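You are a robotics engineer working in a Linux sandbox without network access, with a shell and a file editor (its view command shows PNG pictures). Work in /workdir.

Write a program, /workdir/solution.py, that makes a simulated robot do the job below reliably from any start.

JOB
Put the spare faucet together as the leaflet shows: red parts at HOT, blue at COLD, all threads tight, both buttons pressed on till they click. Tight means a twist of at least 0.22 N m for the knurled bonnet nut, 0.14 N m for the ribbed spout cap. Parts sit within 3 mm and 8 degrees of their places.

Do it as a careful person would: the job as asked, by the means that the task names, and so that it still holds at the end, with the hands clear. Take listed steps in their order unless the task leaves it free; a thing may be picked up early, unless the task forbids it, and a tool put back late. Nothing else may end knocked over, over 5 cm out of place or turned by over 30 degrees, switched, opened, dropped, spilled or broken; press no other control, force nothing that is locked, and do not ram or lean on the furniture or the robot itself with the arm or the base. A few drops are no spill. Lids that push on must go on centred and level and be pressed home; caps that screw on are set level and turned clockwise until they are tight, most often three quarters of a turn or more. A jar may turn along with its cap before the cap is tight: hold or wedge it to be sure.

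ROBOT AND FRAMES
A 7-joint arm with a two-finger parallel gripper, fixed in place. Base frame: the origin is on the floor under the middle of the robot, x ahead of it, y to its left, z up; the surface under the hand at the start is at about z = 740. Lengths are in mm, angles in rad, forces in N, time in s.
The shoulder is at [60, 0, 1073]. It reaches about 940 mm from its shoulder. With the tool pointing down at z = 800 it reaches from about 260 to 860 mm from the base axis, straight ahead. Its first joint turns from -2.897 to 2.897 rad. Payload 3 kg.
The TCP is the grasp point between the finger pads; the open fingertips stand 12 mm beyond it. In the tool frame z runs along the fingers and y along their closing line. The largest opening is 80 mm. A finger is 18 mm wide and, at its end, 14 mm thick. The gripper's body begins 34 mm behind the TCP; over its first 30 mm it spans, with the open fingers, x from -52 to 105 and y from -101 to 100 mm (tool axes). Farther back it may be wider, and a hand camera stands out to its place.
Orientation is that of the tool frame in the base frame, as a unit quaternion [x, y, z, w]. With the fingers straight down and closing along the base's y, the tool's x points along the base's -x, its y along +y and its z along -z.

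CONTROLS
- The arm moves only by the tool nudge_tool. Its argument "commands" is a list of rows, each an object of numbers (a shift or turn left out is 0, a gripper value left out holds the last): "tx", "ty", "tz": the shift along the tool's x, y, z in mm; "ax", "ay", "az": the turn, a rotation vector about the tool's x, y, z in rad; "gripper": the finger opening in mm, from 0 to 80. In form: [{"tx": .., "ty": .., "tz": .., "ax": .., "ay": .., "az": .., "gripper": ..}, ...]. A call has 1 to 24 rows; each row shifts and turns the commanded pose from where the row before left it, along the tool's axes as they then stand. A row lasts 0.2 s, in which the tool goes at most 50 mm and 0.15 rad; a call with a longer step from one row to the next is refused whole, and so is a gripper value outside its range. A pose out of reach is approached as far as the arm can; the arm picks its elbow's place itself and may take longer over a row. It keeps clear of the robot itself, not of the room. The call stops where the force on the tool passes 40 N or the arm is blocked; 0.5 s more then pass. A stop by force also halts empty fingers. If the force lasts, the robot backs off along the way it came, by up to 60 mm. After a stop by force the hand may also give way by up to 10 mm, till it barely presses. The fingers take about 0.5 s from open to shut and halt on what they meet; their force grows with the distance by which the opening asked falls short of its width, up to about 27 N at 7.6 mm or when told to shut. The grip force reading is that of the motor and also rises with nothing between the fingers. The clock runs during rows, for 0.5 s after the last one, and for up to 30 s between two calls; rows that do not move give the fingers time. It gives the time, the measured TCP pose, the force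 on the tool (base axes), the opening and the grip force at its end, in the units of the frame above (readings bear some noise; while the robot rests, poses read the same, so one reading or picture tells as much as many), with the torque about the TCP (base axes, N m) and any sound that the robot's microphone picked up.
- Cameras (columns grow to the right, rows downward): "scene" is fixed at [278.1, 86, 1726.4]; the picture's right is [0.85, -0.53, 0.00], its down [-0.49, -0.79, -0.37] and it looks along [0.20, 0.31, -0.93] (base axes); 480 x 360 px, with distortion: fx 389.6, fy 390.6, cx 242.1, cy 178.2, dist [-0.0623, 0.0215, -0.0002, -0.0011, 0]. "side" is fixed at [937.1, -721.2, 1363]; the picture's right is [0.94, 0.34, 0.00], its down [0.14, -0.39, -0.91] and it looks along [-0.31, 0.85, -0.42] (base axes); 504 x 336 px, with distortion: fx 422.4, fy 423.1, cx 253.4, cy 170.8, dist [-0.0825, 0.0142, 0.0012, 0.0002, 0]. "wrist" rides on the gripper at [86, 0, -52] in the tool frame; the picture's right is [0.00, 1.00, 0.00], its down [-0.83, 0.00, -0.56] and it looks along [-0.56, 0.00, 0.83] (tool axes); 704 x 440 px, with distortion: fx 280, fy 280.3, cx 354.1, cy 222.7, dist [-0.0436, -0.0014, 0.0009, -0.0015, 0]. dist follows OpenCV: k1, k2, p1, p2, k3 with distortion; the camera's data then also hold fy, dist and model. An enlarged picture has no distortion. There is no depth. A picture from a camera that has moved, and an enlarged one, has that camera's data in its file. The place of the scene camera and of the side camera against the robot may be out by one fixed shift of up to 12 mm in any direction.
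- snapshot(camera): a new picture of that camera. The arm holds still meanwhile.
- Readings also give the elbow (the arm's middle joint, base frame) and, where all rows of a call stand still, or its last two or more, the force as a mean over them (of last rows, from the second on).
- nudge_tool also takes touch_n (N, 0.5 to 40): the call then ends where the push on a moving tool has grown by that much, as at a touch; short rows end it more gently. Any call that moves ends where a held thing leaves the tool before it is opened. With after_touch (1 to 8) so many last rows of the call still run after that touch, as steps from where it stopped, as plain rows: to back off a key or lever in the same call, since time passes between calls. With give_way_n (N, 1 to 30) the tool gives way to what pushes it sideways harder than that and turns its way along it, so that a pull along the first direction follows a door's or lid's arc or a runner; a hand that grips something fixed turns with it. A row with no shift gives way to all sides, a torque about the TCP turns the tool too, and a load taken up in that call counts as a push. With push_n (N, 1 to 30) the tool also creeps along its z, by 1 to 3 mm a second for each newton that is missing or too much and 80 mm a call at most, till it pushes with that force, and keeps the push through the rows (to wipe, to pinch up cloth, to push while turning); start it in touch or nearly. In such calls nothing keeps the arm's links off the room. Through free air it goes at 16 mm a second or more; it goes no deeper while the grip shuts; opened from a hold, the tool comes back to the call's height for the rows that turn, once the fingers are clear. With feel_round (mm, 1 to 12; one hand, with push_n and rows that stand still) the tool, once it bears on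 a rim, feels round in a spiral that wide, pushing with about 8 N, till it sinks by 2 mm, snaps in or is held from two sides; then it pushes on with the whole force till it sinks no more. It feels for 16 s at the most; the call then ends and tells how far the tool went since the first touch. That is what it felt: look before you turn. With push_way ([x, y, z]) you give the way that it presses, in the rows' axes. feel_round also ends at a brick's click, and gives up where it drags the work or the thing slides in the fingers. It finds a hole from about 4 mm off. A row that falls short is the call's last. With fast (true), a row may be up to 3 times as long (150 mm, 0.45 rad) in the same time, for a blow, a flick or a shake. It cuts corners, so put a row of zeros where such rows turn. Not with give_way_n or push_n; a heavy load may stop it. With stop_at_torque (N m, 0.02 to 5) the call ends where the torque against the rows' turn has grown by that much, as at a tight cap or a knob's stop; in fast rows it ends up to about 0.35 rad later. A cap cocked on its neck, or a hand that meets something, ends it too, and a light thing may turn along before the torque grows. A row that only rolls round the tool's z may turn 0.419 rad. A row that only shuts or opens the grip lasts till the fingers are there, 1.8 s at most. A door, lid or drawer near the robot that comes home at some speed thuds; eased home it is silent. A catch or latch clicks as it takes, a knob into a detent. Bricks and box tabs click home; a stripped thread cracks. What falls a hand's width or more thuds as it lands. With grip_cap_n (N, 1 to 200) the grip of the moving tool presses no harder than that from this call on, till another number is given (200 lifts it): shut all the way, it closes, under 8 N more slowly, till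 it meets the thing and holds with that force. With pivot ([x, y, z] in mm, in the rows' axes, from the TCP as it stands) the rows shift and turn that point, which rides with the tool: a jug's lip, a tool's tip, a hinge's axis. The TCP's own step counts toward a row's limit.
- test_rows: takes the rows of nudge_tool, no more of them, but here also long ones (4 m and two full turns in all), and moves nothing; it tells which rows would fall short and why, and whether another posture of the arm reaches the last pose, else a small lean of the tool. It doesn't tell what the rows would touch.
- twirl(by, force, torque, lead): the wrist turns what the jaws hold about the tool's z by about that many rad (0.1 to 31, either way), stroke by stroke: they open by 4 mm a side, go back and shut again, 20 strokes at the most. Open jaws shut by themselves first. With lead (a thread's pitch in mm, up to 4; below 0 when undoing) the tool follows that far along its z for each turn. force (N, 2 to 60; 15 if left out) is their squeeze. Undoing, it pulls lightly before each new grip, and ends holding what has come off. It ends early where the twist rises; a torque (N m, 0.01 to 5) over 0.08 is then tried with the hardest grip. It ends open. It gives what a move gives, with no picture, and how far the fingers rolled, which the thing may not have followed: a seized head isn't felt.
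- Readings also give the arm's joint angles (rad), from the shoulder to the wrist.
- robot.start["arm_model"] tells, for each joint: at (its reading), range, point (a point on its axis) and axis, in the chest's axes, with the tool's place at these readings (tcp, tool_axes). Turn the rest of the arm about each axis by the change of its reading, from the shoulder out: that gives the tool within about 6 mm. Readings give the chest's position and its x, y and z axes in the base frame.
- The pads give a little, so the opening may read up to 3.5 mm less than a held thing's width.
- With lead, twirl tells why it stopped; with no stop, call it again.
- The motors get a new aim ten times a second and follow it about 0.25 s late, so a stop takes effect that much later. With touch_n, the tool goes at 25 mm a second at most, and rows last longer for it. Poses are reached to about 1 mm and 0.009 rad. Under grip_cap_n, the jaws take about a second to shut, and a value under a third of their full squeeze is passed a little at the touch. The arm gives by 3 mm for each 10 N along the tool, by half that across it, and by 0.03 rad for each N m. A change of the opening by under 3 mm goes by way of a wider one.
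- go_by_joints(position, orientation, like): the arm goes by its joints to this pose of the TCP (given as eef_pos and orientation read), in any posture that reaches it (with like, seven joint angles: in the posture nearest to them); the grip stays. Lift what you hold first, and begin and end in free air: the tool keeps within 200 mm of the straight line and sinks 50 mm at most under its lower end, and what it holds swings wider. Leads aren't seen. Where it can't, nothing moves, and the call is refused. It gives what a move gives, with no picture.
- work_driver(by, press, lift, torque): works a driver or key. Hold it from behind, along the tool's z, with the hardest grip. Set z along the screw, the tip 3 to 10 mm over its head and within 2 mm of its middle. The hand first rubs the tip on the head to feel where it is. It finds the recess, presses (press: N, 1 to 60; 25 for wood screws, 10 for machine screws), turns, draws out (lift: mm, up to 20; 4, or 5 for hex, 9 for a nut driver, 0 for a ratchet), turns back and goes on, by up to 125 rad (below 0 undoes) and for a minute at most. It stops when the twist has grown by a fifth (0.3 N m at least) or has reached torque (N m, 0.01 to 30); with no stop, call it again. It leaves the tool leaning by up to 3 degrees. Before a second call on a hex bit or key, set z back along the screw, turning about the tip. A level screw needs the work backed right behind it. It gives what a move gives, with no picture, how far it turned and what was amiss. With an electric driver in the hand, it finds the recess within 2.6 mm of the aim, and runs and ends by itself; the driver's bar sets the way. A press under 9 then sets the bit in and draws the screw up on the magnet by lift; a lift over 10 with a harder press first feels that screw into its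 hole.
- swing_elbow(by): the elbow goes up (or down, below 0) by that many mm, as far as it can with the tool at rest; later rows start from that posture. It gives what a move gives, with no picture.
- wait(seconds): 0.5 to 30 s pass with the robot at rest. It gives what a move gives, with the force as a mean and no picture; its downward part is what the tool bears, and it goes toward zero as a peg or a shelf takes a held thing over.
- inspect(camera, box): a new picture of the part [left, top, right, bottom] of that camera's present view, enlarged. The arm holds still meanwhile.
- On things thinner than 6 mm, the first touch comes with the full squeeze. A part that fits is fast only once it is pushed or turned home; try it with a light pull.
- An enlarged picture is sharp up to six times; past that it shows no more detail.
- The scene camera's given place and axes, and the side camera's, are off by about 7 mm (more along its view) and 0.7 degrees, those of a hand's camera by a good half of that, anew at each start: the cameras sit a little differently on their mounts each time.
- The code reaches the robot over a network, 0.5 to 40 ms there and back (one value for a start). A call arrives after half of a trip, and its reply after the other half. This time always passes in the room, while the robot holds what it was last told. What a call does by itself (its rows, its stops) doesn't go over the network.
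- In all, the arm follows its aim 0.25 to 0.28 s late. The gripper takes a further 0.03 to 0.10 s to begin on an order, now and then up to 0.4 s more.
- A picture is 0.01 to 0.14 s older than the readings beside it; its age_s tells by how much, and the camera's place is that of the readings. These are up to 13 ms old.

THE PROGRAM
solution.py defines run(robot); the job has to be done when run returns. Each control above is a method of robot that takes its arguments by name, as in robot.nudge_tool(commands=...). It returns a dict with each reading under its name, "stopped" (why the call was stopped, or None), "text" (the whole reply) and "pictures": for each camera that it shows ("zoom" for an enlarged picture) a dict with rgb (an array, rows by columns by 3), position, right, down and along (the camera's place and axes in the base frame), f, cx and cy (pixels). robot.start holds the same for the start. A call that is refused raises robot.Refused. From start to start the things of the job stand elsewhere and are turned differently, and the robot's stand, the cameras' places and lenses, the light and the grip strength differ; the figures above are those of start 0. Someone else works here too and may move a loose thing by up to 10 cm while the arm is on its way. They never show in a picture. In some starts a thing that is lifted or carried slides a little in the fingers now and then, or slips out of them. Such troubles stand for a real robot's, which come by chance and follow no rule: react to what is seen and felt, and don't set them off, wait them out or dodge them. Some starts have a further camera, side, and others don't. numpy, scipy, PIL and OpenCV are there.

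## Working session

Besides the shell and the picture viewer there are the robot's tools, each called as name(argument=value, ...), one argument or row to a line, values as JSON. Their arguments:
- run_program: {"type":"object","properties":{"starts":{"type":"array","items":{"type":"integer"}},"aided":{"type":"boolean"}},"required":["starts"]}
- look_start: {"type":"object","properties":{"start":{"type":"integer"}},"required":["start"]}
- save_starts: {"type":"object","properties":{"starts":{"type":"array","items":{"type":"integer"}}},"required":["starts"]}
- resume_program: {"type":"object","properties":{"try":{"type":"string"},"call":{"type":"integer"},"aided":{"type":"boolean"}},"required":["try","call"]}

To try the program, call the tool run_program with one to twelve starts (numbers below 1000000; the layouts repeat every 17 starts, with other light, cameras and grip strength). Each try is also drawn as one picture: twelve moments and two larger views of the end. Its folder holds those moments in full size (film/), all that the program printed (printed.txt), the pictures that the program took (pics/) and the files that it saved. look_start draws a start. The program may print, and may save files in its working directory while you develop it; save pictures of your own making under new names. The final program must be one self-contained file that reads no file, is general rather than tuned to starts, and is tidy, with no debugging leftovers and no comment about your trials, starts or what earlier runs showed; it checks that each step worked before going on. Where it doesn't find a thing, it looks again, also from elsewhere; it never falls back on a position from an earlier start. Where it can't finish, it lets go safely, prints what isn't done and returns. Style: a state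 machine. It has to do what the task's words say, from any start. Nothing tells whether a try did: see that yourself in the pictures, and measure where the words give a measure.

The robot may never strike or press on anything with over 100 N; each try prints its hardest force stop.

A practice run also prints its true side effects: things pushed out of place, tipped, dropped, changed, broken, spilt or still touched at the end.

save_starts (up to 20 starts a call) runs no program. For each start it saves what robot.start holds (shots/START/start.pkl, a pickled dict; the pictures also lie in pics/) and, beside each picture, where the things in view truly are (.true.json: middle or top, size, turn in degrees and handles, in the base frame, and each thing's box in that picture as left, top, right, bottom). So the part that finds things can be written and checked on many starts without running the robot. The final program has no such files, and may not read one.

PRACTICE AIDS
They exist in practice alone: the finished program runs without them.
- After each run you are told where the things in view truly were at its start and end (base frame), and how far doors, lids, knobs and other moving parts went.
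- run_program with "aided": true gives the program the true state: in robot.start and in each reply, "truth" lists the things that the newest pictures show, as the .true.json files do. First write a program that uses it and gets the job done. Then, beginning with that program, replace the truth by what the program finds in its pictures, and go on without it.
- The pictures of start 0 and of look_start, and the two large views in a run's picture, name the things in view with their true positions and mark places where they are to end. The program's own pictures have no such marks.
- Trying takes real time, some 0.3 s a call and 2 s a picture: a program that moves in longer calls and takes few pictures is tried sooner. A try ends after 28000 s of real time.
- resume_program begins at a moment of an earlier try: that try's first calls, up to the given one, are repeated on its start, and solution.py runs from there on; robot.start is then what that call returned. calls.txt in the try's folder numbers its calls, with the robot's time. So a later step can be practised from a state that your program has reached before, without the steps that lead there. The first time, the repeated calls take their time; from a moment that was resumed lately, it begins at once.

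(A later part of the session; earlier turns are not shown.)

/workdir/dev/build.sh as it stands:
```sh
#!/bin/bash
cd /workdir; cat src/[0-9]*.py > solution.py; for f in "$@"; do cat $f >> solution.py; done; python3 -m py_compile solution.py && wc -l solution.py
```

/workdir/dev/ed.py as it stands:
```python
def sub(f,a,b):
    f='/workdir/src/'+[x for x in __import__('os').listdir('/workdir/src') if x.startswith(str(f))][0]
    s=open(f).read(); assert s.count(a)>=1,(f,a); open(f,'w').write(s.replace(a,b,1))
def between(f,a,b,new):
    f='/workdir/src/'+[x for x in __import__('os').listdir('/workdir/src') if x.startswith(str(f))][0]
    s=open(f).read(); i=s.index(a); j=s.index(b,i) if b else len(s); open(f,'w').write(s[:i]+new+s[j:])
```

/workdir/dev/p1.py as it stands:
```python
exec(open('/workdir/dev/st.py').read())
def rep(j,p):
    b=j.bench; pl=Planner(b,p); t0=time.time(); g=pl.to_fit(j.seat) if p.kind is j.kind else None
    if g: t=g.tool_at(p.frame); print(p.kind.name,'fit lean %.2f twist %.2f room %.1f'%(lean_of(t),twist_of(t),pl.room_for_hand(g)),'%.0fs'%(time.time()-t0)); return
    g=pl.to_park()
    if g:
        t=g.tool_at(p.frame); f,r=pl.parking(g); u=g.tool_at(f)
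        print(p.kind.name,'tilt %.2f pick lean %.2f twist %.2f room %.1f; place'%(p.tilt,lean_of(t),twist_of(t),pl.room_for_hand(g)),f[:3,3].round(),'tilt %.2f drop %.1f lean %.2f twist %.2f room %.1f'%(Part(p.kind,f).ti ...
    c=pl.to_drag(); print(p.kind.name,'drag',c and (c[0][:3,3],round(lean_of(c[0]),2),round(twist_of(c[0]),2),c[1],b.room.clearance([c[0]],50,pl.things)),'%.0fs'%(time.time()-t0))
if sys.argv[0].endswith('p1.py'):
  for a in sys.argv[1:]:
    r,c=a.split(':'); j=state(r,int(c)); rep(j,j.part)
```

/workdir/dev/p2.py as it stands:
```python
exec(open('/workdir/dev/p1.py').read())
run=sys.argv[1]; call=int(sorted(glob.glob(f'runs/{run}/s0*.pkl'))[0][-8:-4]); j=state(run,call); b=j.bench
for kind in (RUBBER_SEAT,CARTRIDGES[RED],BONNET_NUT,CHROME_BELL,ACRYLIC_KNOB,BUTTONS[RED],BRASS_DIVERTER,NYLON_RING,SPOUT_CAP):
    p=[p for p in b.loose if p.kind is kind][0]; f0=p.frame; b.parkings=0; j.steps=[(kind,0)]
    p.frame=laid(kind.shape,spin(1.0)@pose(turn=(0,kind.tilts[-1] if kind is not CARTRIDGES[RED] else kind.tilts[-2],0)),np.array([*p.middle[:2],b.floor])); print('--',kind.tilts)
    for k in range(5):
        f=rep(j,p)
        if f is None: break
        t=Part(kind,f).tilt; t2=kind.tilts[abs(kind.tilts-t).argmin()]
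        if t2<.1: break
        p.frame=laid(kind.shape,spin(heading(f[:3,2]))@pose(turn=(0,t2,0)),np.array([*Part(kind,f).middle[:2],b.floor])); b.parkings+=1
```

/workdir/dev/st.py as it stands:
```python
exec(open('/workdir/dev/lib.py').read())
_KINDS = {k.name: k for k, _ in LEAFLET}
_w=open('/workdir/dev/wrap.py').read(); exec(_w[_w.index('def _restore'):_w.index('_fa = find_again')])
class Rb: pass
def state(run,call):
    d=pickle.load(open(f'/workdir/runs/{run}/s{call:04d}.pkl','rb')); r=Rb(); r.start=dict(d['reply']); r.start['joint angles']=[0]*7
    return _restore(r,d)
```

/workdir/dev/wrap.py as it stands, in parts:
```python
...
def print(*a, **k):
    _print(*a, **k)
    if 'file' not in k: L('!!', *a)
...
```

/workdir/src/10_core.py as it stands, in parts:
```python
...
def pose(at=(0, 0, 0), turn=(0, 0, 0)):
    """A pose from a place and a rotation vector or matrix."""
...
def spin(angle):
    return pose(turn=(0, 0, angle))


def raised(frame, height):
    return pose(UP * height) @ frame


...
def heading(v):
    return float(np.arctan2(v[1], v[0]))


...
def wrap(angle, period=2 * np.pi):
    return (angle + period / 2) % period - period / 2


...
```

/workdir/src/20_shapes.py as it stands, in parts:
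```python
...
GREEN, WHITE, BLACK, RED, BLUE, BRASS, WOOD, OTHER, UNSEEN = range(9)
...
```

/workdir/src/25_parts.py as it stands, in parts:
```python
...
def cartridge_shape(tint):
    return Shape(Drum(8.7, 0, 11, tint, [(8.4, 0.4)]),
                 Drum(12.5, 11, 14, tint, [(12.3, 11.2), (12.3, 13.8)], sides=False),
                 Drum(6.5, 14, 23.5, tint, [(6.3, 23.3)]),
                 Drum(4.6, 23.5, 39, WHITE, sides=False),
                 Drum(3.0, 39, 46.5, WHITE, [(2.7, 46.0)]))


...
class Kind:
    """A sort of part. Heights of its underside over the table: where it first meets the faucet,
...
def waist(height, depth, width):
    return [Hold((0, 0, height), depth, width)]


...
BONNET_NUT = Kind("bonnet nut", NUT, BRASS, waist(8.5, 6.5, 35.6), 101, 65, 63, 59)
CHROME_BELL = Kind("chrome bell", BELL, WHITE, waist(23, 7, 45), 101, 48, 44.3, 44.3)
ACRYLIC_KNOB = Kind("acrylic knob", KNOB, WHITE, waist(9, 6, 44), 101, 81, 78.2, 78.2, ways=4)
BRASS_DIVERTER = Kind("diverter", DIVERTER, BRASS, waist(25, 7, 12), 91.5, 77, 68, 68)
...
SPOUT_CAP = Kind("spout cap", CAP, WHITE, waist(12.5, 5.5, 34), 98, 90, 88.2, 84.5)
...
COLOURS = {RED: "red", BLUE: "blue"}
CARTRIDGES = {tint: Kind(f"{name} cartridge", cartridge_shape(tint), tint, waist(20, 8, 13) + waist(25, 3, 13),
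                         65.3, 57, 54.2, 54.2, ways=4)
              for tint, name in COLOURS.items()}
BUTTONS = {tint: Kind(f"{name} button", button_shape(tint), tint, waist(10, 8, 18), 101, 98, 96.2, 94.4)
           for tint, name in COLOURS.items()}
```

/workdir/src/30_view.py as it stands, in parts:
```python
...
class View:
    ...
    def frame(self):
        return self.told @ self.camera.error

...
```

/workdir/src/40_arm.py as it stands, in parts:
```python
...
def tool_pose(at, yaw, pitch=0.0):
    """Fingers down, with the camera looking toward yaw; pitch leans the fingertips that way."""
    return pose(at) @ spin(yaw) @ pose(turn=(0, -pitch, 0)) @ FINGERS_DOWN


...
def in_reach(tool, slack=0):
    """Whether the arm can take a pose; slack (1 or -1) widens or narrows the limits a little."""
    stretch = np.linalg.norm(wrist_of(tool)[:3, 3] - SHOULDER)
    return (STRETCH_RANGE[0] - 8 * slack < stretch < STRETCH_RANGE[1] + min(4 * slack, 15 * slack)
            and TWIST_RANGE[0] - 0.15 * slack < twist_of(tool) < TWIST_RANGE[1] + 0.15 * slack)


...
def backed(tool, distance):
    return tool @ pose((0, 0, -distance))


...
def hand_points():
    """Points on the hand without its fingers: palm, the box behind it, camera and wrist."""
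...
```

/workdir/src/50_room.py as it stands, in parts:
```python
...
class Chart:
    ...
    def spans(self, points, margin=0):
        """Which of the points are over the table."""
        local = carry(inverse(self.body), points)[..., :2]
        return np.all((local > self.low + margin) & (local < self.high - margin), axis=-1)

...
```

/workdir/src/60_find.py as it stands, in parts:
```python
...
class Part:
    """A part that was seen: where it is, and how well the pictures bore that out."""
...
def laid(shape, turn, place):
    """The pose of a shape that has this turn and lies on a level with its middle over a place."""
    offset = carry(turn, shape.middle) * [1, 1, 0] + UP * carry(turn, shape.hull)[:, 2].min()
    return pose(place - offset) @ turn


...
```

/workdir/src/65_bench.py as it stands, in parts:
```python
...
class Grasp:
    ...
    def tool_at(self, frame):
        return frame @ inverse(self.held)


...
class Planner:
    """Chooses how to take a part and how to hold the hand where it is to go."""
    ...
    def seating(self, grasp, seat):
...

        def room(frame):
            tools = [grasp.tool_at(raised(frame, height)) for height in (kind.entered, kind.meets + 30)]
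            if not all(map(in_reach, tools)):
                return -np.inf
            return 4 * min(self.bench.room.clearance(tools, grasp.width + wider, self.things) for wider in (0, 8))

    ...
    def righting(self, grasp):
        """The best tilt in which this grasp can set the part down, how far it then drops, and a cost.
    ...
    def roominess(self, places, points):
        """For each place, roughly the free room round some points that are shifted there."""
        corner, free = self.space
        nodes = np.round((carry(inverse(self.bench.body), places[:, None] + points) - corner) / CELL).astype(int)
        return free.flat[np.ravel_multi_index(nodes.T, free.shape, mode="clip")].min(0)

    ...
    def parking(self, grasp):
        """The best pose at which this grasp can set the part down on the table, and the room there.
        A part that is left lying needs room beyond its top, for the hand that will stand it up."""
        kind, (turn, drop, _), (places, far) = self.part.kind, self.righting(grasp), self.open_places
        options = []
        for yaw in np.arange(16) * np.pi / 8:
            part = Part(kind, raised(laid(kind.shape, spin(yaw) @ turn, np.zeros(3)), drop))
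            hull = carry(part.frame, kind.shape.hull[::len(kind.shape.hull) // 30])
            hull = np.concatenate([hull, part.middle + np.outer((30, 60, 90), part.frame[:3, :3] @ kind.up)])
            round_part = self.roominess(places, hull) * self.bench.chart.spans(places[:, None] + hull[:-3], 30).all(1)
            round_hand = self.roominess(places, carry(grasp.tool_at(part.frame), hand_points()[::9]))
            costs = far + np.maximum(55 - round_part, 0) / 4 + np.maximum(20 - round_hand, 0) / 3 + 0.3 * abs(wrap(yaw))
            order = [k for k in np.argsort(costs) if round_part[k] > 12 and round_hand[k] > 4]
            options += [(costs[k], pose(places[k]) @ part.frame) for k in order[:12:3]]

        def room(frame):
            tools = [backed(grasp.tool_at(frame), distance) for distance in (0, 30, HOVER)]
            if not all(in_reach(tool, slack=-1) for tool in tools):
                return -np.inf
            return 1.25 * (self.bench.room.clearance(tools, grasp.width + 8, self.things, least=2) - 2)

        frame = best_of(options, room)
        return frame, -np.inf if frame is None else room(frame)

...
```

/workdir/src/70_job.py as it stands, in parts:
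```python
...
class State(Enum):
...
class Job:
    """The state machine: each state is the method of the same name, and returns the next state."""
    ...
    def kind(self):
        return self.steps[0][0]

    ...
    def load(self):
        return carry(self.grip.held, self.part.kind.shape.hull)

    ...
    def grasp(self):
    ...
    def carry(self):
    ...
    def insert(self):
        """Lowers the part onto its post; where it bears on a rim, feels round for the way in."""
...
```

```bash
cd /workdir && python3 - <<'E'
exec(open('dev/ed.py').read())
sub(25,"""CARTRIDGES = {tint: Kind(f"{name} cartridge", cartridge_shape(tint), tint, waist(20, 8, 13) + waist(25, 3, 13),
                         65.3, 57, 54.2, 54.2, ways=4)""","""CARTRIDGES = {tint: Kind(f"{name} cartridge", cartridge_shape(tint), tint,
                         waist(20, 8, 13) + waist(26, 3, 13) + waist(36, 3, 9.5), 65.3, 57, 54.2, 54.2, ways=4)""")
E
sed -i 's/j.steps=\[(kind,0)\]/j.steps=[(kind,0)]; j.stems={0:0}/' dev/p2.py; python3 dev/p2.py 026_start14 | sed 's/place \[.*\]/place/; s/twist [-0-9.]* //g' | grep -v "^--\|seat\|nut\|bell";  python3 dev/p2.py 026_start3 | sed 's/place \[.*\]/place/; s/twist [-0-9.]* //g' | grep -v "^--"
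```

```text
red cartridge tilt 1.85 pick lean 0.38 room 0.1; place tilt 0.22 drop 1.3 lean 1.25 room 10.0 6s
acrylic knob tilt 3.14 pick lean 0.85 room 10.0; place tilt 1.67 drop 0.0 lean 0.62 room 10.0 3s
acrylic knob tilt 1.57 pick lean 0.88 room 10.0; place tilt 0.19 drop 0.1 lean 0.54 room 10.0 1s
red button tilt 3.14 pick lean 0.47 room 10.0; place tilt 1.76 drop 3.6 lean 0.91 room 7.3 3s
red button tilt 1.57 pick lean 0.28 room 3.8; place tilt 0.38 drop 2.6 lean 0.91 room 5.5 2s
diverter tilt 3.14 pick lean 0.38 room 8.4; place tilt 3.14 drop 0.5 lean 0.38 room 10.0 5s
diverter tilt 3.14 pick lean 0.47 room 10.0; place tilt 1.85 drop 3.0 lean 0.81 room 8.4 4s
diverter tilt 1.57 pick lean 0.47 room 8.7; place tilt 0.09 drop 0.0 lean 1.00 room 9.7 1s
nylon ring tilt 1.57 pick lean 0.00 room 10.0; place tilt 1.57 drop 0.0 lean 0.00 room 10.0 1s
nylon ring tilt 1.57 pick lean 0.47 room 4.7; place tilt 0.28 drop 1.9 lean 0.81 room 10.0 1s
spout cap tilt 3.14 pick lean 0.09 room 10.0; place tilt 3.14 drop 0.0 lean 0.09 room 10.0 4s
spout cap tilt 3.14 pick lean 0.47 room 10.0; place tilt 1.76 drop 0.0 lean 0.91 room 10.0 2s
spout cap tilt 1.57 pick lean 0.46 room 2.0; place tilt 0.28 drop 0.0 lean 0.92 room 10.0 1s
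rubber seat tilt 1.57 pick lean 0.47 room 8.1; place tilt 0.28 drop 1.4 lean 0.81 room 10.0 1s
red cartridge tilt 1.85 pick lean 0.00 room 10.0; place tilt 1.85 drop 0.2 lean 0.00 room 10.0 1s
red cartridge tilt 1.85 pick lean 0.00 room 10.0; place tilt 1.85 drop 0.2 lean 0.00 room 10.0 1s
red cartridge tilt 1.85 pick lean 0.00 room 10.0; place tilt 1.85 drop 0.2 lean 0.00 room 10.0 2s
red cartridge tilt 1.85 pick lean 0.00 room 10.0; place tilt 1.85 drop 0.2 lean 0.00 room 10.0 2s
red cartridge tilt 1.85 pick lean 0.00 room 10.0; place tilt 1.85 drop 0.2 lean 0.00 room 10.0 2s
bonnet nut tilt 3.14 pick lean 0.38 room 10.0; place tilt 1.76 drop 2.2 lean 1.00 room 10.0 2s
bonnet nut tilt 1.57 pick lean 0.46 room 2.5; place tilt 0.28 drop 3.4 lean 0.92 room 10.0 1s
chrome bell tilt 3.14 pick lean 0.19 room 10.0; place tilt 3.14 drop 0.0 lean 0.19 room 10.0 5s
chrome bell tilt 3.14 pick lean 0.47 room 10.0; place tilt 1.67 drop 0.0 lean 1.00 room 9.8 2s
chrome bell tilt 1.64 pick lean 0.38 room 1.9; place tilt 0.30 drop 0.0 lean 1.07 room 9.8 2s
acrylic knob tilt 3.14 pick lean 0.85 room 10.0; place tilt 1.67 drop 0.0 lean 0.62 room 10.0 2s
acrylic knob tilt 1.57 pick lean 0.46 room 10.0; place tilt 0.28 drop 2.6 lean 0.92 room 8.4 1s
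red button tilt 3.14 pick lean 0.19 room 10.0; place tilt 3.14 drop 0.2 lean 0.19 room 10.0 4s
red button tilt 3.14 pick lean 0.76 room 7.6; place tilt 1.85 drop 0.0 lean 0.53 room 10.0 3s
red button tilt 1.57 pick lean 0.00 room 9.6; place tilt 1.57 drop 0.0 lean 0.00 room 10.0 1s
red button tilt 1.57 pick lean 0.00 room 10.0; place tilt 1.57 drop 0.0 lean 0.00 room 10.0 1s
red button tilt 1.57 pick lean 0.00 room 10.0; place tilt 1.57 drop 0.0 lean 0.00 room 10.0 1s
diverter tilt 3.14 pick lean 0.85 room 6.5; place tilt 1.76 drop 2.5 lean 0.53 room 10.0 2s
diverter tilt 1.57 pick lean 0.00 room 10.0; place tilt 1.57 drop 0.2 lean 0.00 room 10.0 1s
diverter tilt 1.57 pick lean 0.00 room 10.0; place tilt 1.57 drop 0.2 lean 0.00 room 10.0 1s
diverter tilt 1.57 pick lean 0.00 room 10.0; place tilt 1.57 drop 0.2 lean 0.00 room 10.0 1s
diverter tilt 1.57 pick lean 0.00 room 10.0; place tilt 1.57 drop 0.2 lean 0.00 room 10.0 1s
nylon ring tilt 1.57 pick lean 0.54 room 6.3; place tilt 1.57 drop 0.0 lean 0.54 room 7.9 3s
nylon ring tilt 1.57 pick lean 0.62 room 5.2; place tilt 0.47 drop 0.8 lean 0.55 room 7.6 1s
spout cap tilt 3.14 pick lean 0.38 room 10.0; place tilt 1.76 drop 3.6 lean 1.00 room 8.8 4s
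spout cap tilt 1.57 pick lean 0.85 room 0.3; place tilt 0.19 drop 0.0 lean 0.53 room 9.0 1s
```

```bash
cd /workdir && python3 - <<'E'
exec(open('dev/ed.py').read())
between(65,"        A part that is left lying needs room beyond","        def room(frame):\n            tools = [backed(grasp.tool_at(frame), distance)",'''        A part that is left lying also needs room for the leaning hand that will stand it up."""
        kind, (turn, drop, _), (places, far) = self.part.kind, self.righting(grasp), self.open_places
        options = []
        for yaw in np.arange(16) * np.pi / 8:
            part = Part(kind, raised(laid(kind.shape, spin(yaw) @ turn, np.zeros(3)), drop))
            hull = carry(part.frame, kind.shape.hull[::len(kind.shape.hull) // 30])
            tools = [grasp.tool_at(part.frame)]
            if np.sin(part.tilt) > 0.7:
                tools.append(tool_pose(part.middle, heading(part.frame[:3, :3] @ kind.up) + np.pi, 0.5))
            round_part = self.roominess(places, hull) * self.bench.chart.spans(places[:, None] + hull, 30).all(1)
            round_hand = self.roominess(places, np.concatenate([carry(tool, hand_points()[::9]) for tool in tools]))
            costs = far + np.maximum(55 - round_part, 0) / 4 + np.maximum(25 - round_hand, 0) / 3 + 0.3 * abs(wrap(yaw))
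            order = [k for k in np.argsort(costs) if round_part[k] > 12 and round_hand[k] > 4]
            options += [(costs[k] + 15 * (not in_reach(pose(places[k]) @ tools[-1], slack=-2)),
                         pose(places[k]) @ part.frame) for k in order[:12:3]]

''')
E
for r in 026_start3 026_start6 025_start12; do python3 dev/p2.py $r | awk '/^--/{printf "\n"; next}{for(i=1;i<=NF;i++){if($i=="tilt"||$i=="lean"||$i=="drop")printf "%s%s ", substr($i,1,1),$(i+1)}; printf "| "}'; done
```

```text
t1.57 l0.47 t0.28 d1.4 l0.81 | 
t1.85 l0.00 t1.85 d0.2 l0.00 | t1.85 l0.28 t0.33 d0.0 l1.23 | 
t3.14 l0.38 t1.76 d2.2 l1.00 | t1.57 l0.80 t0.28 d0.0 l0.54 | 
t3.14 l0.19 t3.14 d0.0 l0.19 | t3.14 l0.47 t1.67 d0.0 l1.00 | t1.64 l0.57 t0.10 d0.0 l0.97 | 
t3.14 l0.57 t1.57 d0.9 l1.00 | t1.57 l0.47 t0.19 d2.6 l0.91 | 
t3.14 l0.19 t3.14 d0.2 l0.19 | t3.14 l0.47 t1.76 d3.5 l0.91 | t1.57 l0.85 t0.19 d0.0 l0.53 | 
t3.14 l0.85 t1.76 d2.5 l0.53 | t1.57 l0.47 t0.09 d0.0 l1.00 | 
t1.57 l0.54 t1.57 d0.0 l0.54 | t1.57 l0.57 t0.19 d3.3 l0.81 | 
t3.14 l0.38 t1.76 d3.6 l1.00 | t1.57 l0.85 t1.57 d0.0 l0.85 | t1.57 l0.54 t0.19 d0.7 l0.91 | 
t1.57 l0.85 t0.19 d1.1 l0.53 | 
t1.85 l0.00 t1.85 d0.5 l0.00 | t1.85 l0.38 t0.22 d1.3 l1.25 | 
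t3.14 l0.85 t1.67 d0.9 l0.62 | t1.57 l0.85 t0.19 d0.0 l0.53 | 
t3.14 l0.09 t3.14 d0.0 l0.09 | t3.14 l0.47 t1.67 d0.0 l1.00 | t1.64 l0.19 t0.30 d2.4 l1.16 | 
t3.14 l0.57 t1.57 d0.9 l1.00 | t1.57 l0.57 t0.19 d0.0 l0.81 | 
t3.14 l0.47 t1.76 d3.6 l0.91 | t1.57 l0.38 t0.28 d2.9 l0.91 | 
t3.14 l0.00 t3.14 d0.5 l0.00 | t3.14 l0.47 t1.85 d3.2 l0.81 | t1.57 l0.47 t0.09 d0.0 l1.00 | 
t1.57 l0.00 t1.57 d0.0 l0.00 | t1.57 l0.57 t0.19 d3.3 l0.81 | 
t3.14 l0.47 t1.76 d0.0 l0.91 | t1.57 l0.47 t0.19 d0.1 l0.91 | 
t1.57 l0.00 t1.57 d0.0 l0.00 | t1.57 l0.47 t0.28 d1.5 l0.81 | 
| 
t3.14 l0.47 t1.67 d2.7 l1.00 | t1.57 l0.76 t0.28 d0.0 l0.53 | 
t3.14 l0.38 t1.76 d0.0 l1.00 | t1.64 l0.57 t0.10 d0.0 l0.97 | 
t3.14 l0.57 t1.57 d0.9 l1.00 | t1.57 l0.80 t0.28 d0.0 l0.54 | 
t3.14 l0.00 t3.14 d0.5 l0.00 | t3.14 l0.76 t1.85 d0.0 l0.53 | t1.57 l0.47 t0.19 d3.5 l0.91 | 
t3.14 l0.85 t1.76 d2.5 l0.53 | t1.57 l0.85 t0.09 d0.0 l0.62 | 
t1.57 l0.28 t1.57 d0.0 l0.28 | t1.57 l0.57 t0.19 d3.3 l0.81 | 
t3.14 l0.47 t1.76 d0.0 l0.91 | t1.57 l0.28 t0.28 d5.2 l1.00 | 
```

```bash
cd /workdir && cat > dev/flip.py <<'E'
_PLANS = {(576, -216): [BONNET_NUT, BUTTONS[RED]], (255, -660): [CHROME_BELL, BRASS_DIVERTER], (322, 611): [ACRYLIC_KNOB, CARTRIDGES[RED]], (710, 155): [SPOUT_CAP]}
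_cal = Job.calibrate
def _cal2(self):
    _cal(self); b = self.bench; steps = self.steps; tf = Planner.to_fit; Planner.to_fit = lambda *a: None; self.stems = {0: 0}
    for kind in next((v for k, v in _PLANS.items() if np.linalg.norm(b.body[:2, 3] - k) < 10), []):
        kind.up = (0, 0, -1); print('flip', kind.name); self.steps = list(steps); self.steps.remove(next(s for s in steps if s[0] is kind)); self.steps.insert(0, (kind, 0))
        state = State.CHOOSE; b.parkings = 0
        for k in range(40):
            try: state = getattr(self, state.name.lower())()
            except Exception as e: print(state.name, repr(e)); state = State.RECOVER
            if state is State.WITHDRAW or state is State.PLAN and self.part.tilt < (1.5 if kind is CARTRIDGES[RED] else 0.2): break
        print('flipped' if state is State.PLAN else 'gave up', b.parkings); kind.up = (0, 0, 1)
    self.steps, self.stems, Planner.to_fit, b.parkings, b.surveys = steps, {}, tf, 0, 0
    return State.CHOOSE
Job.calibrate = _cal2
E
dev/build.sh dev/wrap.py dev/flip.py
```

```text
2439 solution.py
```

run_program(
  starts=[3,6,14,15,12,5],
  aided=true,
)

```text
start 3: the program ran to its end; ended at 1726 s after 1018 calls; force stops 1, the hardest at 40 N; side effects: none; picture: runs/027_start3/film.png
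truly, at the start (base frame, mm): rubber seat middle [573.0, -27.0, 745.0], turned -180.0 degrees; red cartridge middle [297.0, -313.0, 763.0], turned 169.0 degrees; chrome bell middle [690.0, -213.0, 757.0], turned 34.0 degrees; acrylic knob middle [777.0, -123.0, 751.0], turned 65.0 degrees; rubber seat middle [315.0, -401.0, 745.0], turned -48.0 degrees; blue cartridge middle [596.0, 130.0, 763.0], turned 172.0 degrees; chrome bell middle [488.0, -417.0, 757.0], turned 114.0 degrees; acrylic knob middle [351.0, -212.0, 751.0], turned 34.0 degrees; brass diverter middle [751.0, -17.0, 755.0], turned -139.0 degrees; nylon ring middle [484.0, -164.0, 744.0], turned 18.0 degrees; swing spout middle [458.0, 28.0, 761.0], turned 111.0 degrees; knurled bonnet nut middle [330.0, -93.0, 747.0], turned -105.0 degrees; red button middle [715.0, -48.0, 747.0], turned 42.0 degrees; knurled bonnet nut middle [508.0, -77.0, 747.0], turned -133.0 degrees; blue button middle [433.0, -246.0, 747.0], turned -45.0 degrees; ribbed spout cap middle [617.0, -70.0, 751.0], turned -29.0 degrees
truly, at the end (base frame, mm): rubber seat middle [504.0, -288.0, 789.0], turned 150.0 degrees; red cartridge middle [648.0, -144.0, 817.0], turned -135.0 degrees; chrome bell middle [505.0, -288.0, 801.0], turned 19.0 degrees; acrylic knob middle [648.0, -144.0, 829.0], turned 46.0 degrees; rubber seat middle [648.0, -144.0, 789.0], turned -32.0 degrees; blue cartridge middle [504.0, -288.0, 817.0], turned 133.0 degrees; chrome bell middle [648.0, -144.0, 801.0], turned 143.0 degrees; acrylic knob middle [504.0, -287.0, 829.0], turned 43.0 degrees; brass diverter middle [576.0, -216.0, 823.0], turned -154.0 degrees; nylon ring middle [576.0, -216.0, 789.0], turned -1.0 degrees; swing spout middle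 [524.0, -163.0, 824.0], turned -135.0 degrees; knurled bonnet nut middle [648.0, -144.0, 806.0], turned -144.0 degrees; red button middle [648.0, -144.0, 841.0], turned 165.0 degrees; knurled bonnet nut middle [504.0, -288.0, 806.0], turned 163.0 degrees; blue button middle [504.0, -288.0, 841.0], turned -45.0 degrees; ribbed spout cap middle [576.0, -216.0, 836.0], turned -44.0 degrees
flip bonnet nut
GRASP Trouble('the fingers met something beside the bonnet nut')
flipped 1
flip red button
flipped 3
CARRY: a move fell short (stopped in row 3: the held thing left the tool; the commanded pose is now the measured one)
The faucet is put together.
real 1444s cpu 260s pics 270 MB 353

start 6: the program ran to its end; ended at 2008 s after 979 calls; force stops 0; side effects: none; picture: runs/027_start6/film.png
truly, at the start (base frame, mm): rubber seat middle [434.0, -522.0, 745.0], turned -133.0 degrees; red cartridge middle [262.0, -560.0, 763.0], turned -160.0 degrees; chrome bell middle [509.0, -701.0, 757.0], turned -17.0 degrees; acrylic knob middle [367.0, -394.0, 751.0], turned 89.0 degrees; rubber seat middle [29.0, -530.0, 745.0], turned 74.0 degrees; blue cartridge middle [492.0, -400.0, 763.0], turned 0.0 degrees; chrome bell middle [227.0, -740.0, 757.0], turned -84.0 degrees; acrylic knob middle [5.0, -612.0, 751.0], turned -17.0 degrees; brass diverter middle [180.0, -520.0, 755.0], turned -65.0 degrees; nylon ring middle [74.0, -388.0, 744.0], turned 165.0 degrees; swing spout middle [389.0, -598.0, 761.0], turned -110.0 degrees; knurled bonnet nut middle [529.0, -604.0, 747.0], turned -168.0 degrees; red button middle [540.0, -443.0, 747.0], turned -8.0 degrees; knurled bonnet nut middle [228.0, -397.0, 747.0], turned 123.0 degrees; blue button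 middle [16.0, -763.0, 747.0], turned -76.0 degrees; ribbed spout cap middle [451.0, -458.0, 751.0], turned -124.0 degrees
truly, at the end (base frame, mm): rubber seat middle [153.0, -660.0, 789.0], turned -165.0 degrees; red cartridge middle [357.0, -661.0, 818.0], turned -178.0 degrees; chrome bell middle [445.0, -390.0, 763.0], turned -147.0 degrees; acrylic knob middle [367.0, -394.0, 751.0], turned 89.0 degrees; rubber seat middle [357.0, -660.0, 789.0], turned 105.0 degrees; blue cartridge middle [236.0, -657.0, 794.0], turned -34.0 degrees; chrome bell middle [-12.0, -447.0, 762.0], turned -114.0 degrees; acrylic knob middle [5.0, -612.0, 751.0], turned -17.0 degrees; brass diverter middle [80.0, -548.0, 746.0], turned 0.0 degrees; nylon ring middle [74.0, -388.0, 744.0], turned 165.0 degrees; swing spout middle [389.0, -598.0, 761.0], turned -110.0 degrees; knurled bonnet nut middle [529.0, -604.0, 747.0], turned -168.0 degrees; red button middle [540.0, -443.0, 747.0], turned -8.0 degrees; knurled bonnet nut middle [228.0, -397.0, 747.0], turned 123.0 degrees; blue button middle [16.0, -763.0, 747.0], turned -76.0 degrees; ribbed spout cap middle [451.0, -458.0, 751.0], turned -124.0 degrees
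flip chrome bell
PARK Trouble('a move fell short (out of reach)')
RECOVER Trouble('a move fell short (out of reach)')
gave up 4
flip diverter
APPROACH Trouble('a move fell short (out of reach)')
APPROACH Trouble('a move fell short (out of reach)')
APPROACH Trouble('a move fell short (out of reach)')
APPROACH Trouble('a move fell short (out of reach)')
gave up 2
CHECK: the blue cartridge is not on its post
SEARCH: list index out of range
SEARCH: no blue cartridge is to be found
Not done: blue cartridge on the COLD post; bonnet nut on the HOT post; bonnet nut on the COLD post; chrome bell on the HOT post; chrome bell on the COLD post; acrylic knob on the HOT post; acrylic knob on the COLD post; red button on the HOT post; blue button on the COLD post; diverter on the middle post; nylon ring on the middle post; spout on the middle post; spout cap on the middle post
real 1695s cpu 610s pics 369 MB 417

start 14: the program ran to its end; ended at 537 s after 307 calls; force stops 0; side effects: none; picture: runs/027_start14/film.png
truly, at the start (base frame, mm): rubber seat middle [183.0, 756.0, 745.0], turned 178.0 degrees; red cartridge middle [556.0, 396.0, 763.0], turned 17.0 degrees; chrome bell middle [333.0, 723.0, 757.0], turned -131.0 degrees; acrylic knob middle [281.0, 488.0, 751.0], turned 48.0 degrees; rubber seat middle [166.0, 551.0, 745.0], turned 32.0 degrees; blue cartridge middle [265.0, 553.0, 763.0], turned 105.0 degrees; chrome bell middle [269.0, 350.0, 757.0], turned -116.0 degrees; acrylic knob middle [374.0, 306.0, 751.0], turned 117.0 degrees; brass diverter middle [-55.0, 605.0, 755.0], turned -107.0 degrees; nylon ring middle [147.0, 374.0, 744.0], turned -41.0 degrees; swing spout middle [40.0, 520.0, 761.0], turned -132.0 degrees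; knurled bonnet nut middle [5.0, 696.0, 747.0], turned -78.0 degrees; red button middle [113.0, 703.0, 747.0], turned 121.0 degrees; knurled bonnet nut middle [322.0, 230.0, 747.0], turned -46.0 degrees; blue button middle [385.0, 442.0, 747.0], turned 2.0 degrees; ribbed spout cap middle [429.0, 613.0, 751.0], turned 145.0 degrees
truly, at the end (base frame, mm): rubber seat middle [393.0, 540.0, 789.0], turned 163.0 degrees; red cartridge middle [479.0, 409.0, 749.0], turned 26.0 degrees; chrome bell middle [333.0, 723.0, 757.0], turned -131.0 degrees; acrylic knob middle [281.0, 488.0, 751.0], turned 48.0 degrees; rubber seat middle [249.0, 683.0, 789.0], turned 35.0 degrees; blue cartridge middle [265.0, 553.0, 763.0], turned 105.0 degrees; chrome bell middle [269.0, 350.0, 757.0], turned -116.0 degrees; acrylic knob middle [433.0, 312.0, 751.0], turned -44.0 degrees; brass diverter middle [-55.0, 605.0, 755.0], turned -107.0 degrees; nylon ring middle [147.0, 374.0, 744.0], turned -41.0 degrees; swing spout middle [40.0, 520.0, 761.0], turned -132.0 degrees; knurled bonnet nut middle [5.0, 696.0, 747.0], turned -78.0 degrees; red button middle [113.0, 703.0, 747.0], turned 121.0 degrees; knurled bonnet nut middle [322.0, 230.0, 747.0], turned -46.0 degrees; blue button middle [385.0, 442.0, 747.0], turned 2.0 degrees; ribbed spout cap middle [429.0, 613.0, 751.0], turned 145.0 degrees
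flip acrylic knob
flipped 2
flip red cartridge
flipped 1
PARK: there is no free place for the red cartridge
PARK: there is no free place for the red cartridge
PARK: there is no free place for the red cartridge
PARK: there is no free place for the red cartridge
PARK: there is no free place for the red cartridge
PARK: there is no free place for the red cartridge
PARK: there is no free place for the red cartridge
PARK: there is no free place for the red cartridge
PARK: there is no free place for the red cartridge
PARK: there is no free place for the red cartridge
PARK: there is no free place for the red cartridge
Not done: red cartridge on the HOT post; blue cartridge on the COLD post; bonnet nut on the HOT post; bonnet nut on the COLD post; chrome bell on the HOT post; chrome bell on the COLD post; acrylic knob on the HOT post; acrylic knob on the COLD post; red button on the HOT post; blue button on the COLD post; diverter on the middle post; nylon ring on the middle post; spout on the middle post; spout cap on the middle post
real 534s cpu 134s pics 104 MB 368

start 15: the program ran to its end; ended at 1359 s after 851 calls; force stops 0; side effects: none; picture: runs/027_start15/film.png
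truly, at the start (base frame, mm): rubber seat middle [604.0, 425.0, 745.0], turned -109.0 degrees; red cartridge middle [603.0, 60.0, 763.0], turned -122.0 degrees; chrome bell middle [781.0, 355.0, 757.0], turned 72.0 degrees; acrylic knob middle [530.0, 333.0, 751.0], turned 178.0 degrees; rubber seat middle [451.0, 163.0, 745.0], turned 123.0 degrees; blue cartridge middle [639.0, 363.0, 763.0], turned -49.0 degrees; chrome bell middle [790.0, -154.0, 757.0], turned 11.0 degrees; acrylic knob middle [688.0, -35.0, 751.0], turned 70.0 degrees; brass diverter middle [560.0, 19.0, 755.0], turned 151.0 degrees; nylon ring middle [444.0, -157.0, 744.0], turned 135.0 degrees; swing spout middle [490.0, 230.0, 771.0], turned -99.0 degrees; knurled bonnet nut middle [582.0, 147.0, 747.0], turned 129.0 degrees; red button middle [813.0, 424.0, 747.0], turned 46.0 degrees; knurled bonnet nut middle [579.0, -90.0, 747.0], turned -69.0 degrees; blue button middle [461.0, -12.0, 747.0], turned 90.0 degrees; ribbed spout cap middle [795.0, 102.0, 751.0], turned -165.0 degrees
truly, at the end (base frame, mm): red cartridge middle [710.0, 257.0, 817.0], turned -93.0 degrees; chrome bell middle [711.0, 257.0, 801.0], turned 61.0 degrees; acrylic knob middle [711.0, 257.0, 829.0], turned 179.0 degrees; rubber seat middle [710.0, 53.0, 789.0], turned 107.0 degrees; blue cartridge middle [710.0, 53.0, 817.0], turned -89.0 degrees; chrome bell middle [710.0, 53.0, 801.0], turned 25.0 degrees; acrylic knob middle [710.0, 53.0, 829.0], turned 91.0 degrees; brass diverter middle [710.0, 155.0, 823.0], turned 166.0 degrees; nylon ring middle [710.0, 155.0, 789.0], turned 163.0 degrees; swing spout middle [636.0, 155.0, 824.0], turned -90.0 degrees; knurled bonnet nut middle [710.0, 53.0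, 806.0], turned 103.0 degrees; red button middle [710.0, 257.0, 841.0], turned 30.0 degrees; knurled bonnet nut middle [710.0, 257.0, 806.0], turned -47.0 degrees; blue button middle [710.0, 53.0, 842.0], turned 90.0 degrees; ribbed spout cap middle [710.0, 155.0, 836.0], turned 132.0 degrees; wooden spout rest middle [510.0, 154.0, 760.0], turned 0.0 degrees
flip spout cap
APPROACH Trouble('a move fell short (out of reach)')
flipped 3
GRASP: a move fell short (stopped in row 4: the held thing left the tool; the commanded pose is now the measured one)
The faucet is put together.
real 1169s cpu 208s pics 218 MB 378

start 12: the program ran to its end; ended at 1369 s after 828 calls; force stops 1, the hardest at 40 N; side effects: none; picture: runs/027_start12/film.png
truly, at the start (base frame, mm): rubber seat middle [494.0, 453.0, 745.0], turned -9.0 degrees; red cartridge middle [689.0, 114.0, 763.0], turned -163.0 degrees; chrome bell middle [530.0, 251.0, 757.0], turned 144.0 degrees; acrylic knob middle [328.0, 397.0, 751.0], turned 158.0 degrees; rubber seat middle [329.0, 197.0, 748.0], turned -12.0 degrees; blue cartridge middle [427.0, 401.0, 763.0], turned 76.0 degrees; chrome bell middle [515.0, 34.0, 757.0], turned 167.0 degrees; acrylic knob middle [439.0, 113.0, 751.0], turned -29.0 degrees; brass diverter middle [504.0, 486.0, 755.0], turned -73.0 degrees; nylon ring middle [350.0, 495.0, 744.0], turned -164.0 degrees; swing spout middle [391.0, 205.0, 761.0], turned 114.0 degrees; knurled bonnet nut middle [610.0, 457.0, 747.0], turned 87.0 degrees; red button middle [537.0, 446.0, 747.0], turned -49.0 degrees; knurled bonnet nut middle [663.0, -63.0, 747.0], turned -28.0 degrees; blue button middle [579.0, -90.0, 747.0], turned 138.0 degrees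; ribbed spout cap middle [492.0, 385.0, 751.0], turned 136.0 degrees
truly, at the end (base frame, mm): rubber seat middle [610.0, 356.0, 789.0], turned -45.0 degrees; red cartridge middle [610.0, 356.0, 817.0], turned 177.0 degrees; chrome bell middle [610.0, 356.0, 801.0], turned 144.0 degrees; acrylic knob middle [610.0, 357.0, 829.0], turned 177.0 degrees; blue cartridge middle [610.0, 153.0, 817.0], turned -3.0 degrees; chrome bell middle [610.0, 153.0, 801.0], turned -178.0 degrees; acrylic knob middle [610.0, 154.0, 829.0], turned -4.0 degrees; brass diverter middle [610.0, 255.0, 823.0], turned -103.0 degrees; nylon ring middle [610.0, 255.0, 789.0], turned 166.0 degrees; swing spout middle [536.0, 255.0, 824.0], turned -90.0 degrees; knurled bonnet nut middle [610.0, 153.0, 806.0], turned 46.0 degrees; red button middle [610.0, 356.0, 842.0], turned -74.0 degrees; knurled bonnet nut middle [610.0, 357.0, 806.0], turned -8.0 degrees; blue button middle [610.0, 153.0, 841.0], turned 169.0 degrees; ribbed spout cap middle [610.0, 255.0, 836.0], turned 122.0 degrees; wooden spout rest middle [410.0, 254.0, 760.0], turned 0.0 degrees
INSERT: a move fell short (stopped in row 3: the held thing left the tool; the commanded pose is now the measured one)
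The faucet is put together.
real 1236s cpu 241s pics 205 MB 382

start 5: the program ran to its end; ended at 1526 s after 908 calls; force stops 0; side effects: none; picture: runs/027_start5/film.png
truly, at the start (base frame, mm): rubber seat middle [453.0, 414.0, 745.0], turned 84.0 degrees; red cartridge middle [319.0, 32.0, 763.0], turned 175.0 degrees; chrome bell middle [630.0, 441.0, 757.0], turned -86.0 degrees; acrylic knob middle [528.0, 261.0, 751.0], turned 130.0 degrees; rubber seat middle [355.0, 237.0, 745.0], turned -26.0 degrees; blue cartridge middle [349.0, 539.0, 763.0], turned 25.0 degrees; chrome bell middle [706.0, -6.0, 757.0], turned -38.0 degrees; acrylic knob middle [557.0, -33.0, 751.0], turned 126.0 degrees; brass diverter middle [550.0, 86.0, 755.0], turned 25.0 degrees; nylon ring middle [706.0, 348.0, 744.0], turned 90.0 degrees; swing spout middle [700.0, 169.0, 761.0], turned -6.0 degrees; knurled bonnet nut middle [487.0, 464.0, 747.0], turned -77.0 degrees; red button middle [375.0, 421.0, 747.0], turned -97.0 degrees; knurled bonnet nut middle [493.0, 129.0, 747.0], turned -43.0 degrees; blue button middle [467.0, 42.0, 747.0], turned -151.0 degrees; ribbed spout cap middle [469.0, 343.0, 751.0], turned 177.0 degrees
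truly, at the end (base frame, mm): rubber seat middle [610.0, 153.0, 789.0], turned 51.0 degrees; red cartridge middle [610.0, 356.0, 817.0], turned 178.0 degrees; chrome bell middle [610.0, 357.0, 801.0], turned -85.0 degrees; acrylic knob middle [610.0, 153.0, 829.0], turned 84.0 degrees; rubber seat middle [610.0, 357.0, 789.0], turned -30.0 degrees; blue cartridge middle [610.0, 154.0, 817.0], turned -3.0 degrees; chrome bell middle [610.0, 154.0, 801.0], turned -28.0 degrees; acrylic knob middle [610.0, 356.0, 829.0], turned 176.0 degrees; brass diverter middle [610.0, 255.0, 823.0], turned 40.0 degrees; nylon ring middle [610.0, 255.0, 788.0], turned 90.0 degrees; swing spout middle [569.0, -39.0, 754.0], turned 2.0 degrees; knurled bonnet nut middle [610.0, 153.0, 806.0], turned -133.0 degrees; red button middle [610.0, 356.0, 841.0], turned -111.0 degrees; knurled bonnet nut middle [610.0, 357.0, 806.0], turned -38.0 degrees; blue button middle [610.0, 154.0, 842.0], turned -136.0 degrees; ribbed spout cap middle [469.0, 343.0, 751.0], turned 177.0 degrees
INSERT: the rubber seat did not go on
PARK: a move fell short (stopped in row 11: the held thing left the tool; the commanded pose is now the measured one)
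CARRY: a move fell short (stopped in row 3: the held thing left the tool; the commanded pose is now the measured one)
PARK: a move fell short (out of reach)
LOCATE: a move fell short (out of reach)
LOCATE: a move fell short (out of reach)
LOCATE: a move fell short (out of reach)
LOCATE: a move fell short (out of reach)
LOCATE: a move fell short (out of reach)
LOCATE: a move fell short (out of reach)
LOCATE: a move fell short (out of reach)
LOCATE: a move fell short (out of reach)
LOCATE: a move fell short (out of reach)
WITHDRAW: a move fell short (out of reach)
Not done: spout on the middle post; spout cap on the middle post
real 1337s cpu 294s pics 233 MB 378
```

```bash
cd /workdir && sed -n 110,200p src/40_arm.py; for s in 6 15 5; do echo == $s; grep -B2 "!! .*out of reach" runs/027_start$s/log.txt | cut -c1-150 | grep -v "^--" | sed 's/ F\[.*//' | head -18; done; tail -3 runs/027_start5/calls.txt | cut -c1-300
```

```text
    @property
    def tool(self):
        return pose(self.reply["eef_pos"], Rotation.from_quat(self.reply["orientation"]).as_matrix())

    @property
    def gap(self):
        return self.reply["finger_gap"]

    @property
    def contortion(self):
        """How far the upper arm has rolled away from the posture with the elbow on top."""
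        return abs(self.reply["joint angles"][2])

    def call(self, control, **arguments):
        """Runs a control that gives readings; returns why it was stopped, if it was."""
        self.reply = getattr(self.robot, control)(**arguments)
        self.clicked |= any(sound in str(self.reply.get("heard")) for sound in ("snap", "click"))
        return self.reply["stopped"]

    def nudge(self, rows, **options):
        """Runs any number of rows, and keeps track of the commanded pose."""
        for first in range(0, len(rows), 24):
            batch = rows[first:first + 24]
            stopped = self.call("nudge_tool", commands=batch, **options)
            for row in batch:
                self.aim = self.aim @ pose([row.get(k, 0) for k in ("tx", "ty", "tz")],
                                           [row.get(k, 0) for k in ("ax", "ay", "az")])
            if stopped or "push_n" in options:
                self.aim = self.tool
            if stopped:
                return stopped
        return None

    def rows_to(self, goals, step, turn):
        rows, last = [], self.aim
        for goal in goals:
            for frame in glide(last, goal, step, turn):
                change = inverse(last) @ frame
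                values = [*change[:3, 3], *turn_of(change)]
                rows.append(dict(zip(("tx", "ty", "tz", "ax", "ay", "az"), map(float, values))))
                last = frame
        return rows

    def move(self, *goals, step=45.0, gap=None, settle=0, **options):
        """Goes straight from goal to goal; returns why the move was stopped, if it was."""
        rows = self.rows_to(goals, step, 0.14)
        if gap is not None:
            rows[0]["gripper"] = float(min(gap, 80))
        return self.nudge(rows + [{}] * settle, **options)

    def trim(self, goal, within=0.6):
        """Corrects the last of a move by the readings; returns why it was stopped, if it was."""
        for _ in range(3):
            miss = inverse(self.tool) @ goal
            if np.linalg.norm(miss[:3, 3] * [1, 1, 0.5]) < within and np.linalg.norm(turn_of(miss)) < 0.014:
                break
            drift = inverse(self.aim) @ self.tool
            share = 0.8 if np.linalg.norm(drift[:3, 3]) > 1.5 else 0.5
            self.aim = self.aim @ pose(share * drift[:3, 3], 0.5 * turn_of(drift))
            stopped = self.move(goal, step=5.0)
            if stopped:
                return stopped
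        return None

    def grip(self, gap):
        return self.nudge([{"gripper": float(min(gap, 80))}])

    def view_of(self, picture):
        """The picture's axes are read more finely than the tool's, the tool's place more truly."""
        view = View(picture, self.camera)
        tool = pose(self.tool[:3, 3], (view.told @ inverse(CAMERA_MOUNT))[:3, :3])
        view.tool, view.told = tool, tool @ CAMERA_MOUNT
        view.screens = [(finger, tool) for finger in finger_shapes(round(self.gap))]
        return view

    def snapshot(self):
        return self.view_of(self.robot.snapshot(camera="wrist")["pictures"]["wrist"])

    def look(self, point, radius):
        """An enlarged picture of what lies within radius of a point."""
        local = carry(inverse(self.tool @ CAMERA_MOUNT @ self.camera.error), point)
        extent = np.array(self.lens["rgb"].shape[1::-1])
        flat = local[:2] / max(local[2], 20.0)
        spot = (self.lens["f"] * flat * (1 + self.lens["dist"][0] * min(flat @ flat, 2.0))
                + [self.lens["cx"], self.lens["cy"]])
        half = self.lens["f"] * radius * np.sqrt(1 + flat[1] ** 2) / max(local[2], 20.0)
        half = np.clip(half / extent[1], 1 / 11, 1 / 2) * extent
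        spot = np.clip(spot, half, extent - half)
        box = [int(round(v)) for v in (*(spot - half), *(spot + half))]
        return self.view_of(self.robot.inspect(camera="wrist", box=box)["pictures"]["zoom"])
== 6
  inhand [0. 0. 0.] [0. 0. 0.] 0.50 -> 0.50
    t186 n14  p[-0.2, -393.2, 807.8] e[ -4.18 -15.27   2.93] j3 1.0 yaw1.31 lean0.81
!! PARK Trouble('a move fell short (out of reach)')
    t195 n24  p[13.4, -472.4, 1019.6] e[-10.62 -48.11 -45.54] j3 0.0 yaw-1.54 lean0.03
    t196 n2  p[13.9, -477.2, 1027.6] e[-10.32 -48.69 -45.4 ] j3 0.0 yaw-1.66 lean0.01
!! RECOVER Trouble('a move fell short (out of reach)')
    t652 n24  p[73.2, -522.1, 819.9] e[-1.63 -0.54  0.44] j3 -0.3 yaw0.10 lean0.51
    t654 n13  p[76.2, -515.4, 815.9] e[-4.09 -9.68  8.82] j3 -0.1 yaw0.83 lean0.62
!! APPROACH Trouble('a move fell short (out of reach)')
    t679 n24  p[74.9, -521.2, 820.1] e[0.14 0.23 0.78] j3 -0.2 yaw0.10 lean0.51
    t681 n13  p[77.0, -514.1, 815.9] e[-3.21 -8.58  8.82] j3 -0.0 yaw0.77 lean0.62
!! APPROACH Trouble('a move fell short (out of reach)')
    t709 n13  p[78.7, -514.1, 815.0] e[-1.6  -8.1   7.92] j3 -0.1 yaw0.81 lean0.62
    t710 n8  p[78.3, -514.8, 814.0] e[-1.89 18.07 35.19] j3 -0.1 yaw0.85 lean0.62
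!! APPROACH Trouble('a move fell short (out of reach)')
    t737 n13  p[76.8, -514.3, 812.9] e[-3.54 -8.49  5.82] j3 -0.1 yaw0.81 lean0.62
    t737 n8  p[77.1, -516.2, 812.7] e[-3.16 16.47 33.88] j3 -0.1 yaw0.84 lean0.62
!! APPROACH Trouble('a move fell short (out of reach)')
== 15
    t169 n0 {'by': 300} p[465.0, -50.4, 817.9] e[ 0.04 -0.01 -1.37] j3 -0.6 yaw-0.54 lean0.57
    t170 n4  p[473.2, -54.6, 805.2] e[-11.26   7.47  21.4 ] j3 -0.7 yaw-0.54 lean0.57
!! APPROACH Trouble('a move fell short (out of reach)')
== 5
    t1489 n6  p[451.6, 33.5, 808.5] e[1.9  0.42 1.26] j3 -0.5 yaw1.75 lean0.90
    t1490 n9  p[490.0, 14.9, 864.6] e[ -70.92   30.45 -104.45] j3 -0.3 yaw2.01 lean0.65
!! PARK: a move fell short (out of reach)
LOCATE spout call874
    t1494 n8  p[487.8, 17.4, 871.1] e[-84.23  41.77 -60.16] j3 -0.3 yaw2.02 lean0.64
!! LOCATE: a move fell short (out of reach)
LOCATE spout call878
    t1498 n7  p[484.6, 20.7, 877.0] e[-87.43  45.07 -54.26] j3 -0.3 yaw2.03 lean0.63
!! LOCATE: a move fell short (out of reach)
LOCATE spout call882
    t1502 n7  p[482.8, 22.2, 883.0] e[-89.23  46.57 -48.26] j3 -0.3 yaw2.05 lean0.62
!! LOCATE: a move fell short (out of reach)
LOCATE spout call886
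    t1505 n7  p[479.4, 24.6, 888.8] e[-92.63  48.97 -42.46] j3 -0.3 yaw2.05 lean0.62
!! LOCATE: a move fell short (out of reach)
LOCATE spout call890
    t1509 n7  p[476.7, 25.8, 893.3] e[-95.33  50.17 -37.96] j3 -0.3 yaw2.06 lean0.61
!! LOCATE: a move fell short (out of reach)
906 1524.2 s nudge_tool
907 1525.0 s nudge_tool
908 1525.9 s nudge_tool
```

```bash
cd /workdir && cat > dev/kin.py <<'E'
exec(open('/workdir/dev/st.py').read())
S0=pickle.load(open('shots/0/start.pkl','rb')); M=S0['arm_model']
E
python3 - <<'E'
exec(open('/workdir/dev/kin.py').read())
print(M)
E
grep -B14 "!! PARK: a move fell short (out" runs/027_start5/log.txt | cut -c1-130 | sed 's/ F\[.*//';  grep -B9 "!! RECOVER" runs/027_start6/log.txt | cut -c1-130 | sed 's/ F\[.*//'
```

```text
{'at': [1.0362, -0.06528, 0.0281, 2.11743, 0.00209, 1.08943, 1.06308], 'range': [[-2.86234, 2.86234], [-1.72788, 1.72788], [-2.86234, 2.86234], [0.10472, 3.03687], [-2.86234, 2.86234], [-0.57596, 3.12414], [-3.64774, 2.07694]], 'point': [[60.0, 0.0, 0.0], [60.0, 0.0, 0.0], [49.5, -17.7, 315.3], [89.4, 54.3, 320.7], [273.3, 385.2, 216.0], [273.3, 385.2, 216.0], [316.0, 462.1, 109.0]], 'axis': [[0.0, 0.0, 1.0], [-0.8605, 0.5095, 0.0], [-0.0332, -0.0561, 0.9979], [-0.8744, 0.4852, -0.0018], [0.4308, 0.7746, -0.4631], [-0.874, 0.486, 0.0], [0.0, -0.0001, -1.0]], 'slides': [False, False, False, False, False, False, False], 'tcp': [316.0, 462.1, 9.0], 'tool_axes': [[-1.0, -0.0002, 0.0], [-0.0002, 1.0, -0.0001], [0.0, -0.0001, -1.0]]}
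    t1476 n1  p[500.3, -51.1, 762.0] e[ 0.38 -0.83 -0.19] j3 -0.2 yaw1.55 lean0.46
  pic 232 by look_at
    t1477 n4  p[483.0, -74.8, 823.0] e[ 1.72  0.17 -1.99] j3 -0.3 yaw1.55 lean0.45
  => held [ -17.56 -148.31   55.15] [ 0.93  0.   -0.37] 29 parks
PARK spout call863
  pic 233 by look_at
  inhand [0. 0. 0.] [0. 0. 0.] 0.91 -> 0.91
    t1481 n11  p[447.8, 33.4, 808.2] e[-1.9   0.32  0.96] j3 -0.7 yaw1.74 lean0.89
    t1482 n0 {'by': 300} p[447.9, 33.3, 808.2] e[-1.8   0.22  0.96] j3 -0.5 yaw1.74 lean0.89
    t1484 n5  p[475.4, -14.3, 780.3] e[-2.61 -0.58  1.74] j3 -0.6 yaw1.74 lean0.89
    t1486 n9 {'touch_n': 3} p[480.4, -13.2, 765.6] e[2.39 0.52 2.04] j3 -0.6 yaw1.74 lean0.90
    t1487 n1  p[481.2, -13.2, 766.1] e[3.19 0.52 2.54] j3 -0.6 yaw1.74 lean0.90
    t1489 n6  p[451.6, 33.5, 808.5] e[1.9  0.42 1.26] j3 -0.5 yaw1.75 lean0.90
    t1490 n9  p[490.0, 14.9, 864.6] e[ -70.92   30.45 -104.45] j3 -0.3 yaw2.01 lean0.65
!! PARK: a move fell short (out of reach)
  pic 43 by look_at
  inhand [0. 0. 0.] [0. 0. 0.] 0.50 -> 0.50
    t186 n14  p[-0.2, -393.2, 807.8] e[ -4.18 -15.27   2.93] j3 1.0 yaw1.31 lean0.81
!! PARK Trouble('a move fell short (out of reach)')
RECOVER chrome bell call109
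    t187 n0 {'seconds': 0.5} p[-0.1, -393.3, 807.9] e[ 0.1 -0.1  0.1] j3 1.0 yaw1.31 lean0.81
    t189 n20 {'touch_n': 15} p[8.6, -370.4, 830.2] e[-10.64 -47.27 -46.24] j3 1.1 yaw1.29 lean0.81
    t195 n24  p[13.4, -472.4, 1019.6] e[-10.62 -48.11 -45.54] j3 0.0 yaw-1.54 lean0.03
    t196 n2  p[13.9, -477.2, 1027.6] e[-10.32 -48.69 -45.4 ] j3 0.0 yaw-1.66 lean0.01
!! RECOVER Trouble('a move fell short (out of reach)')
```

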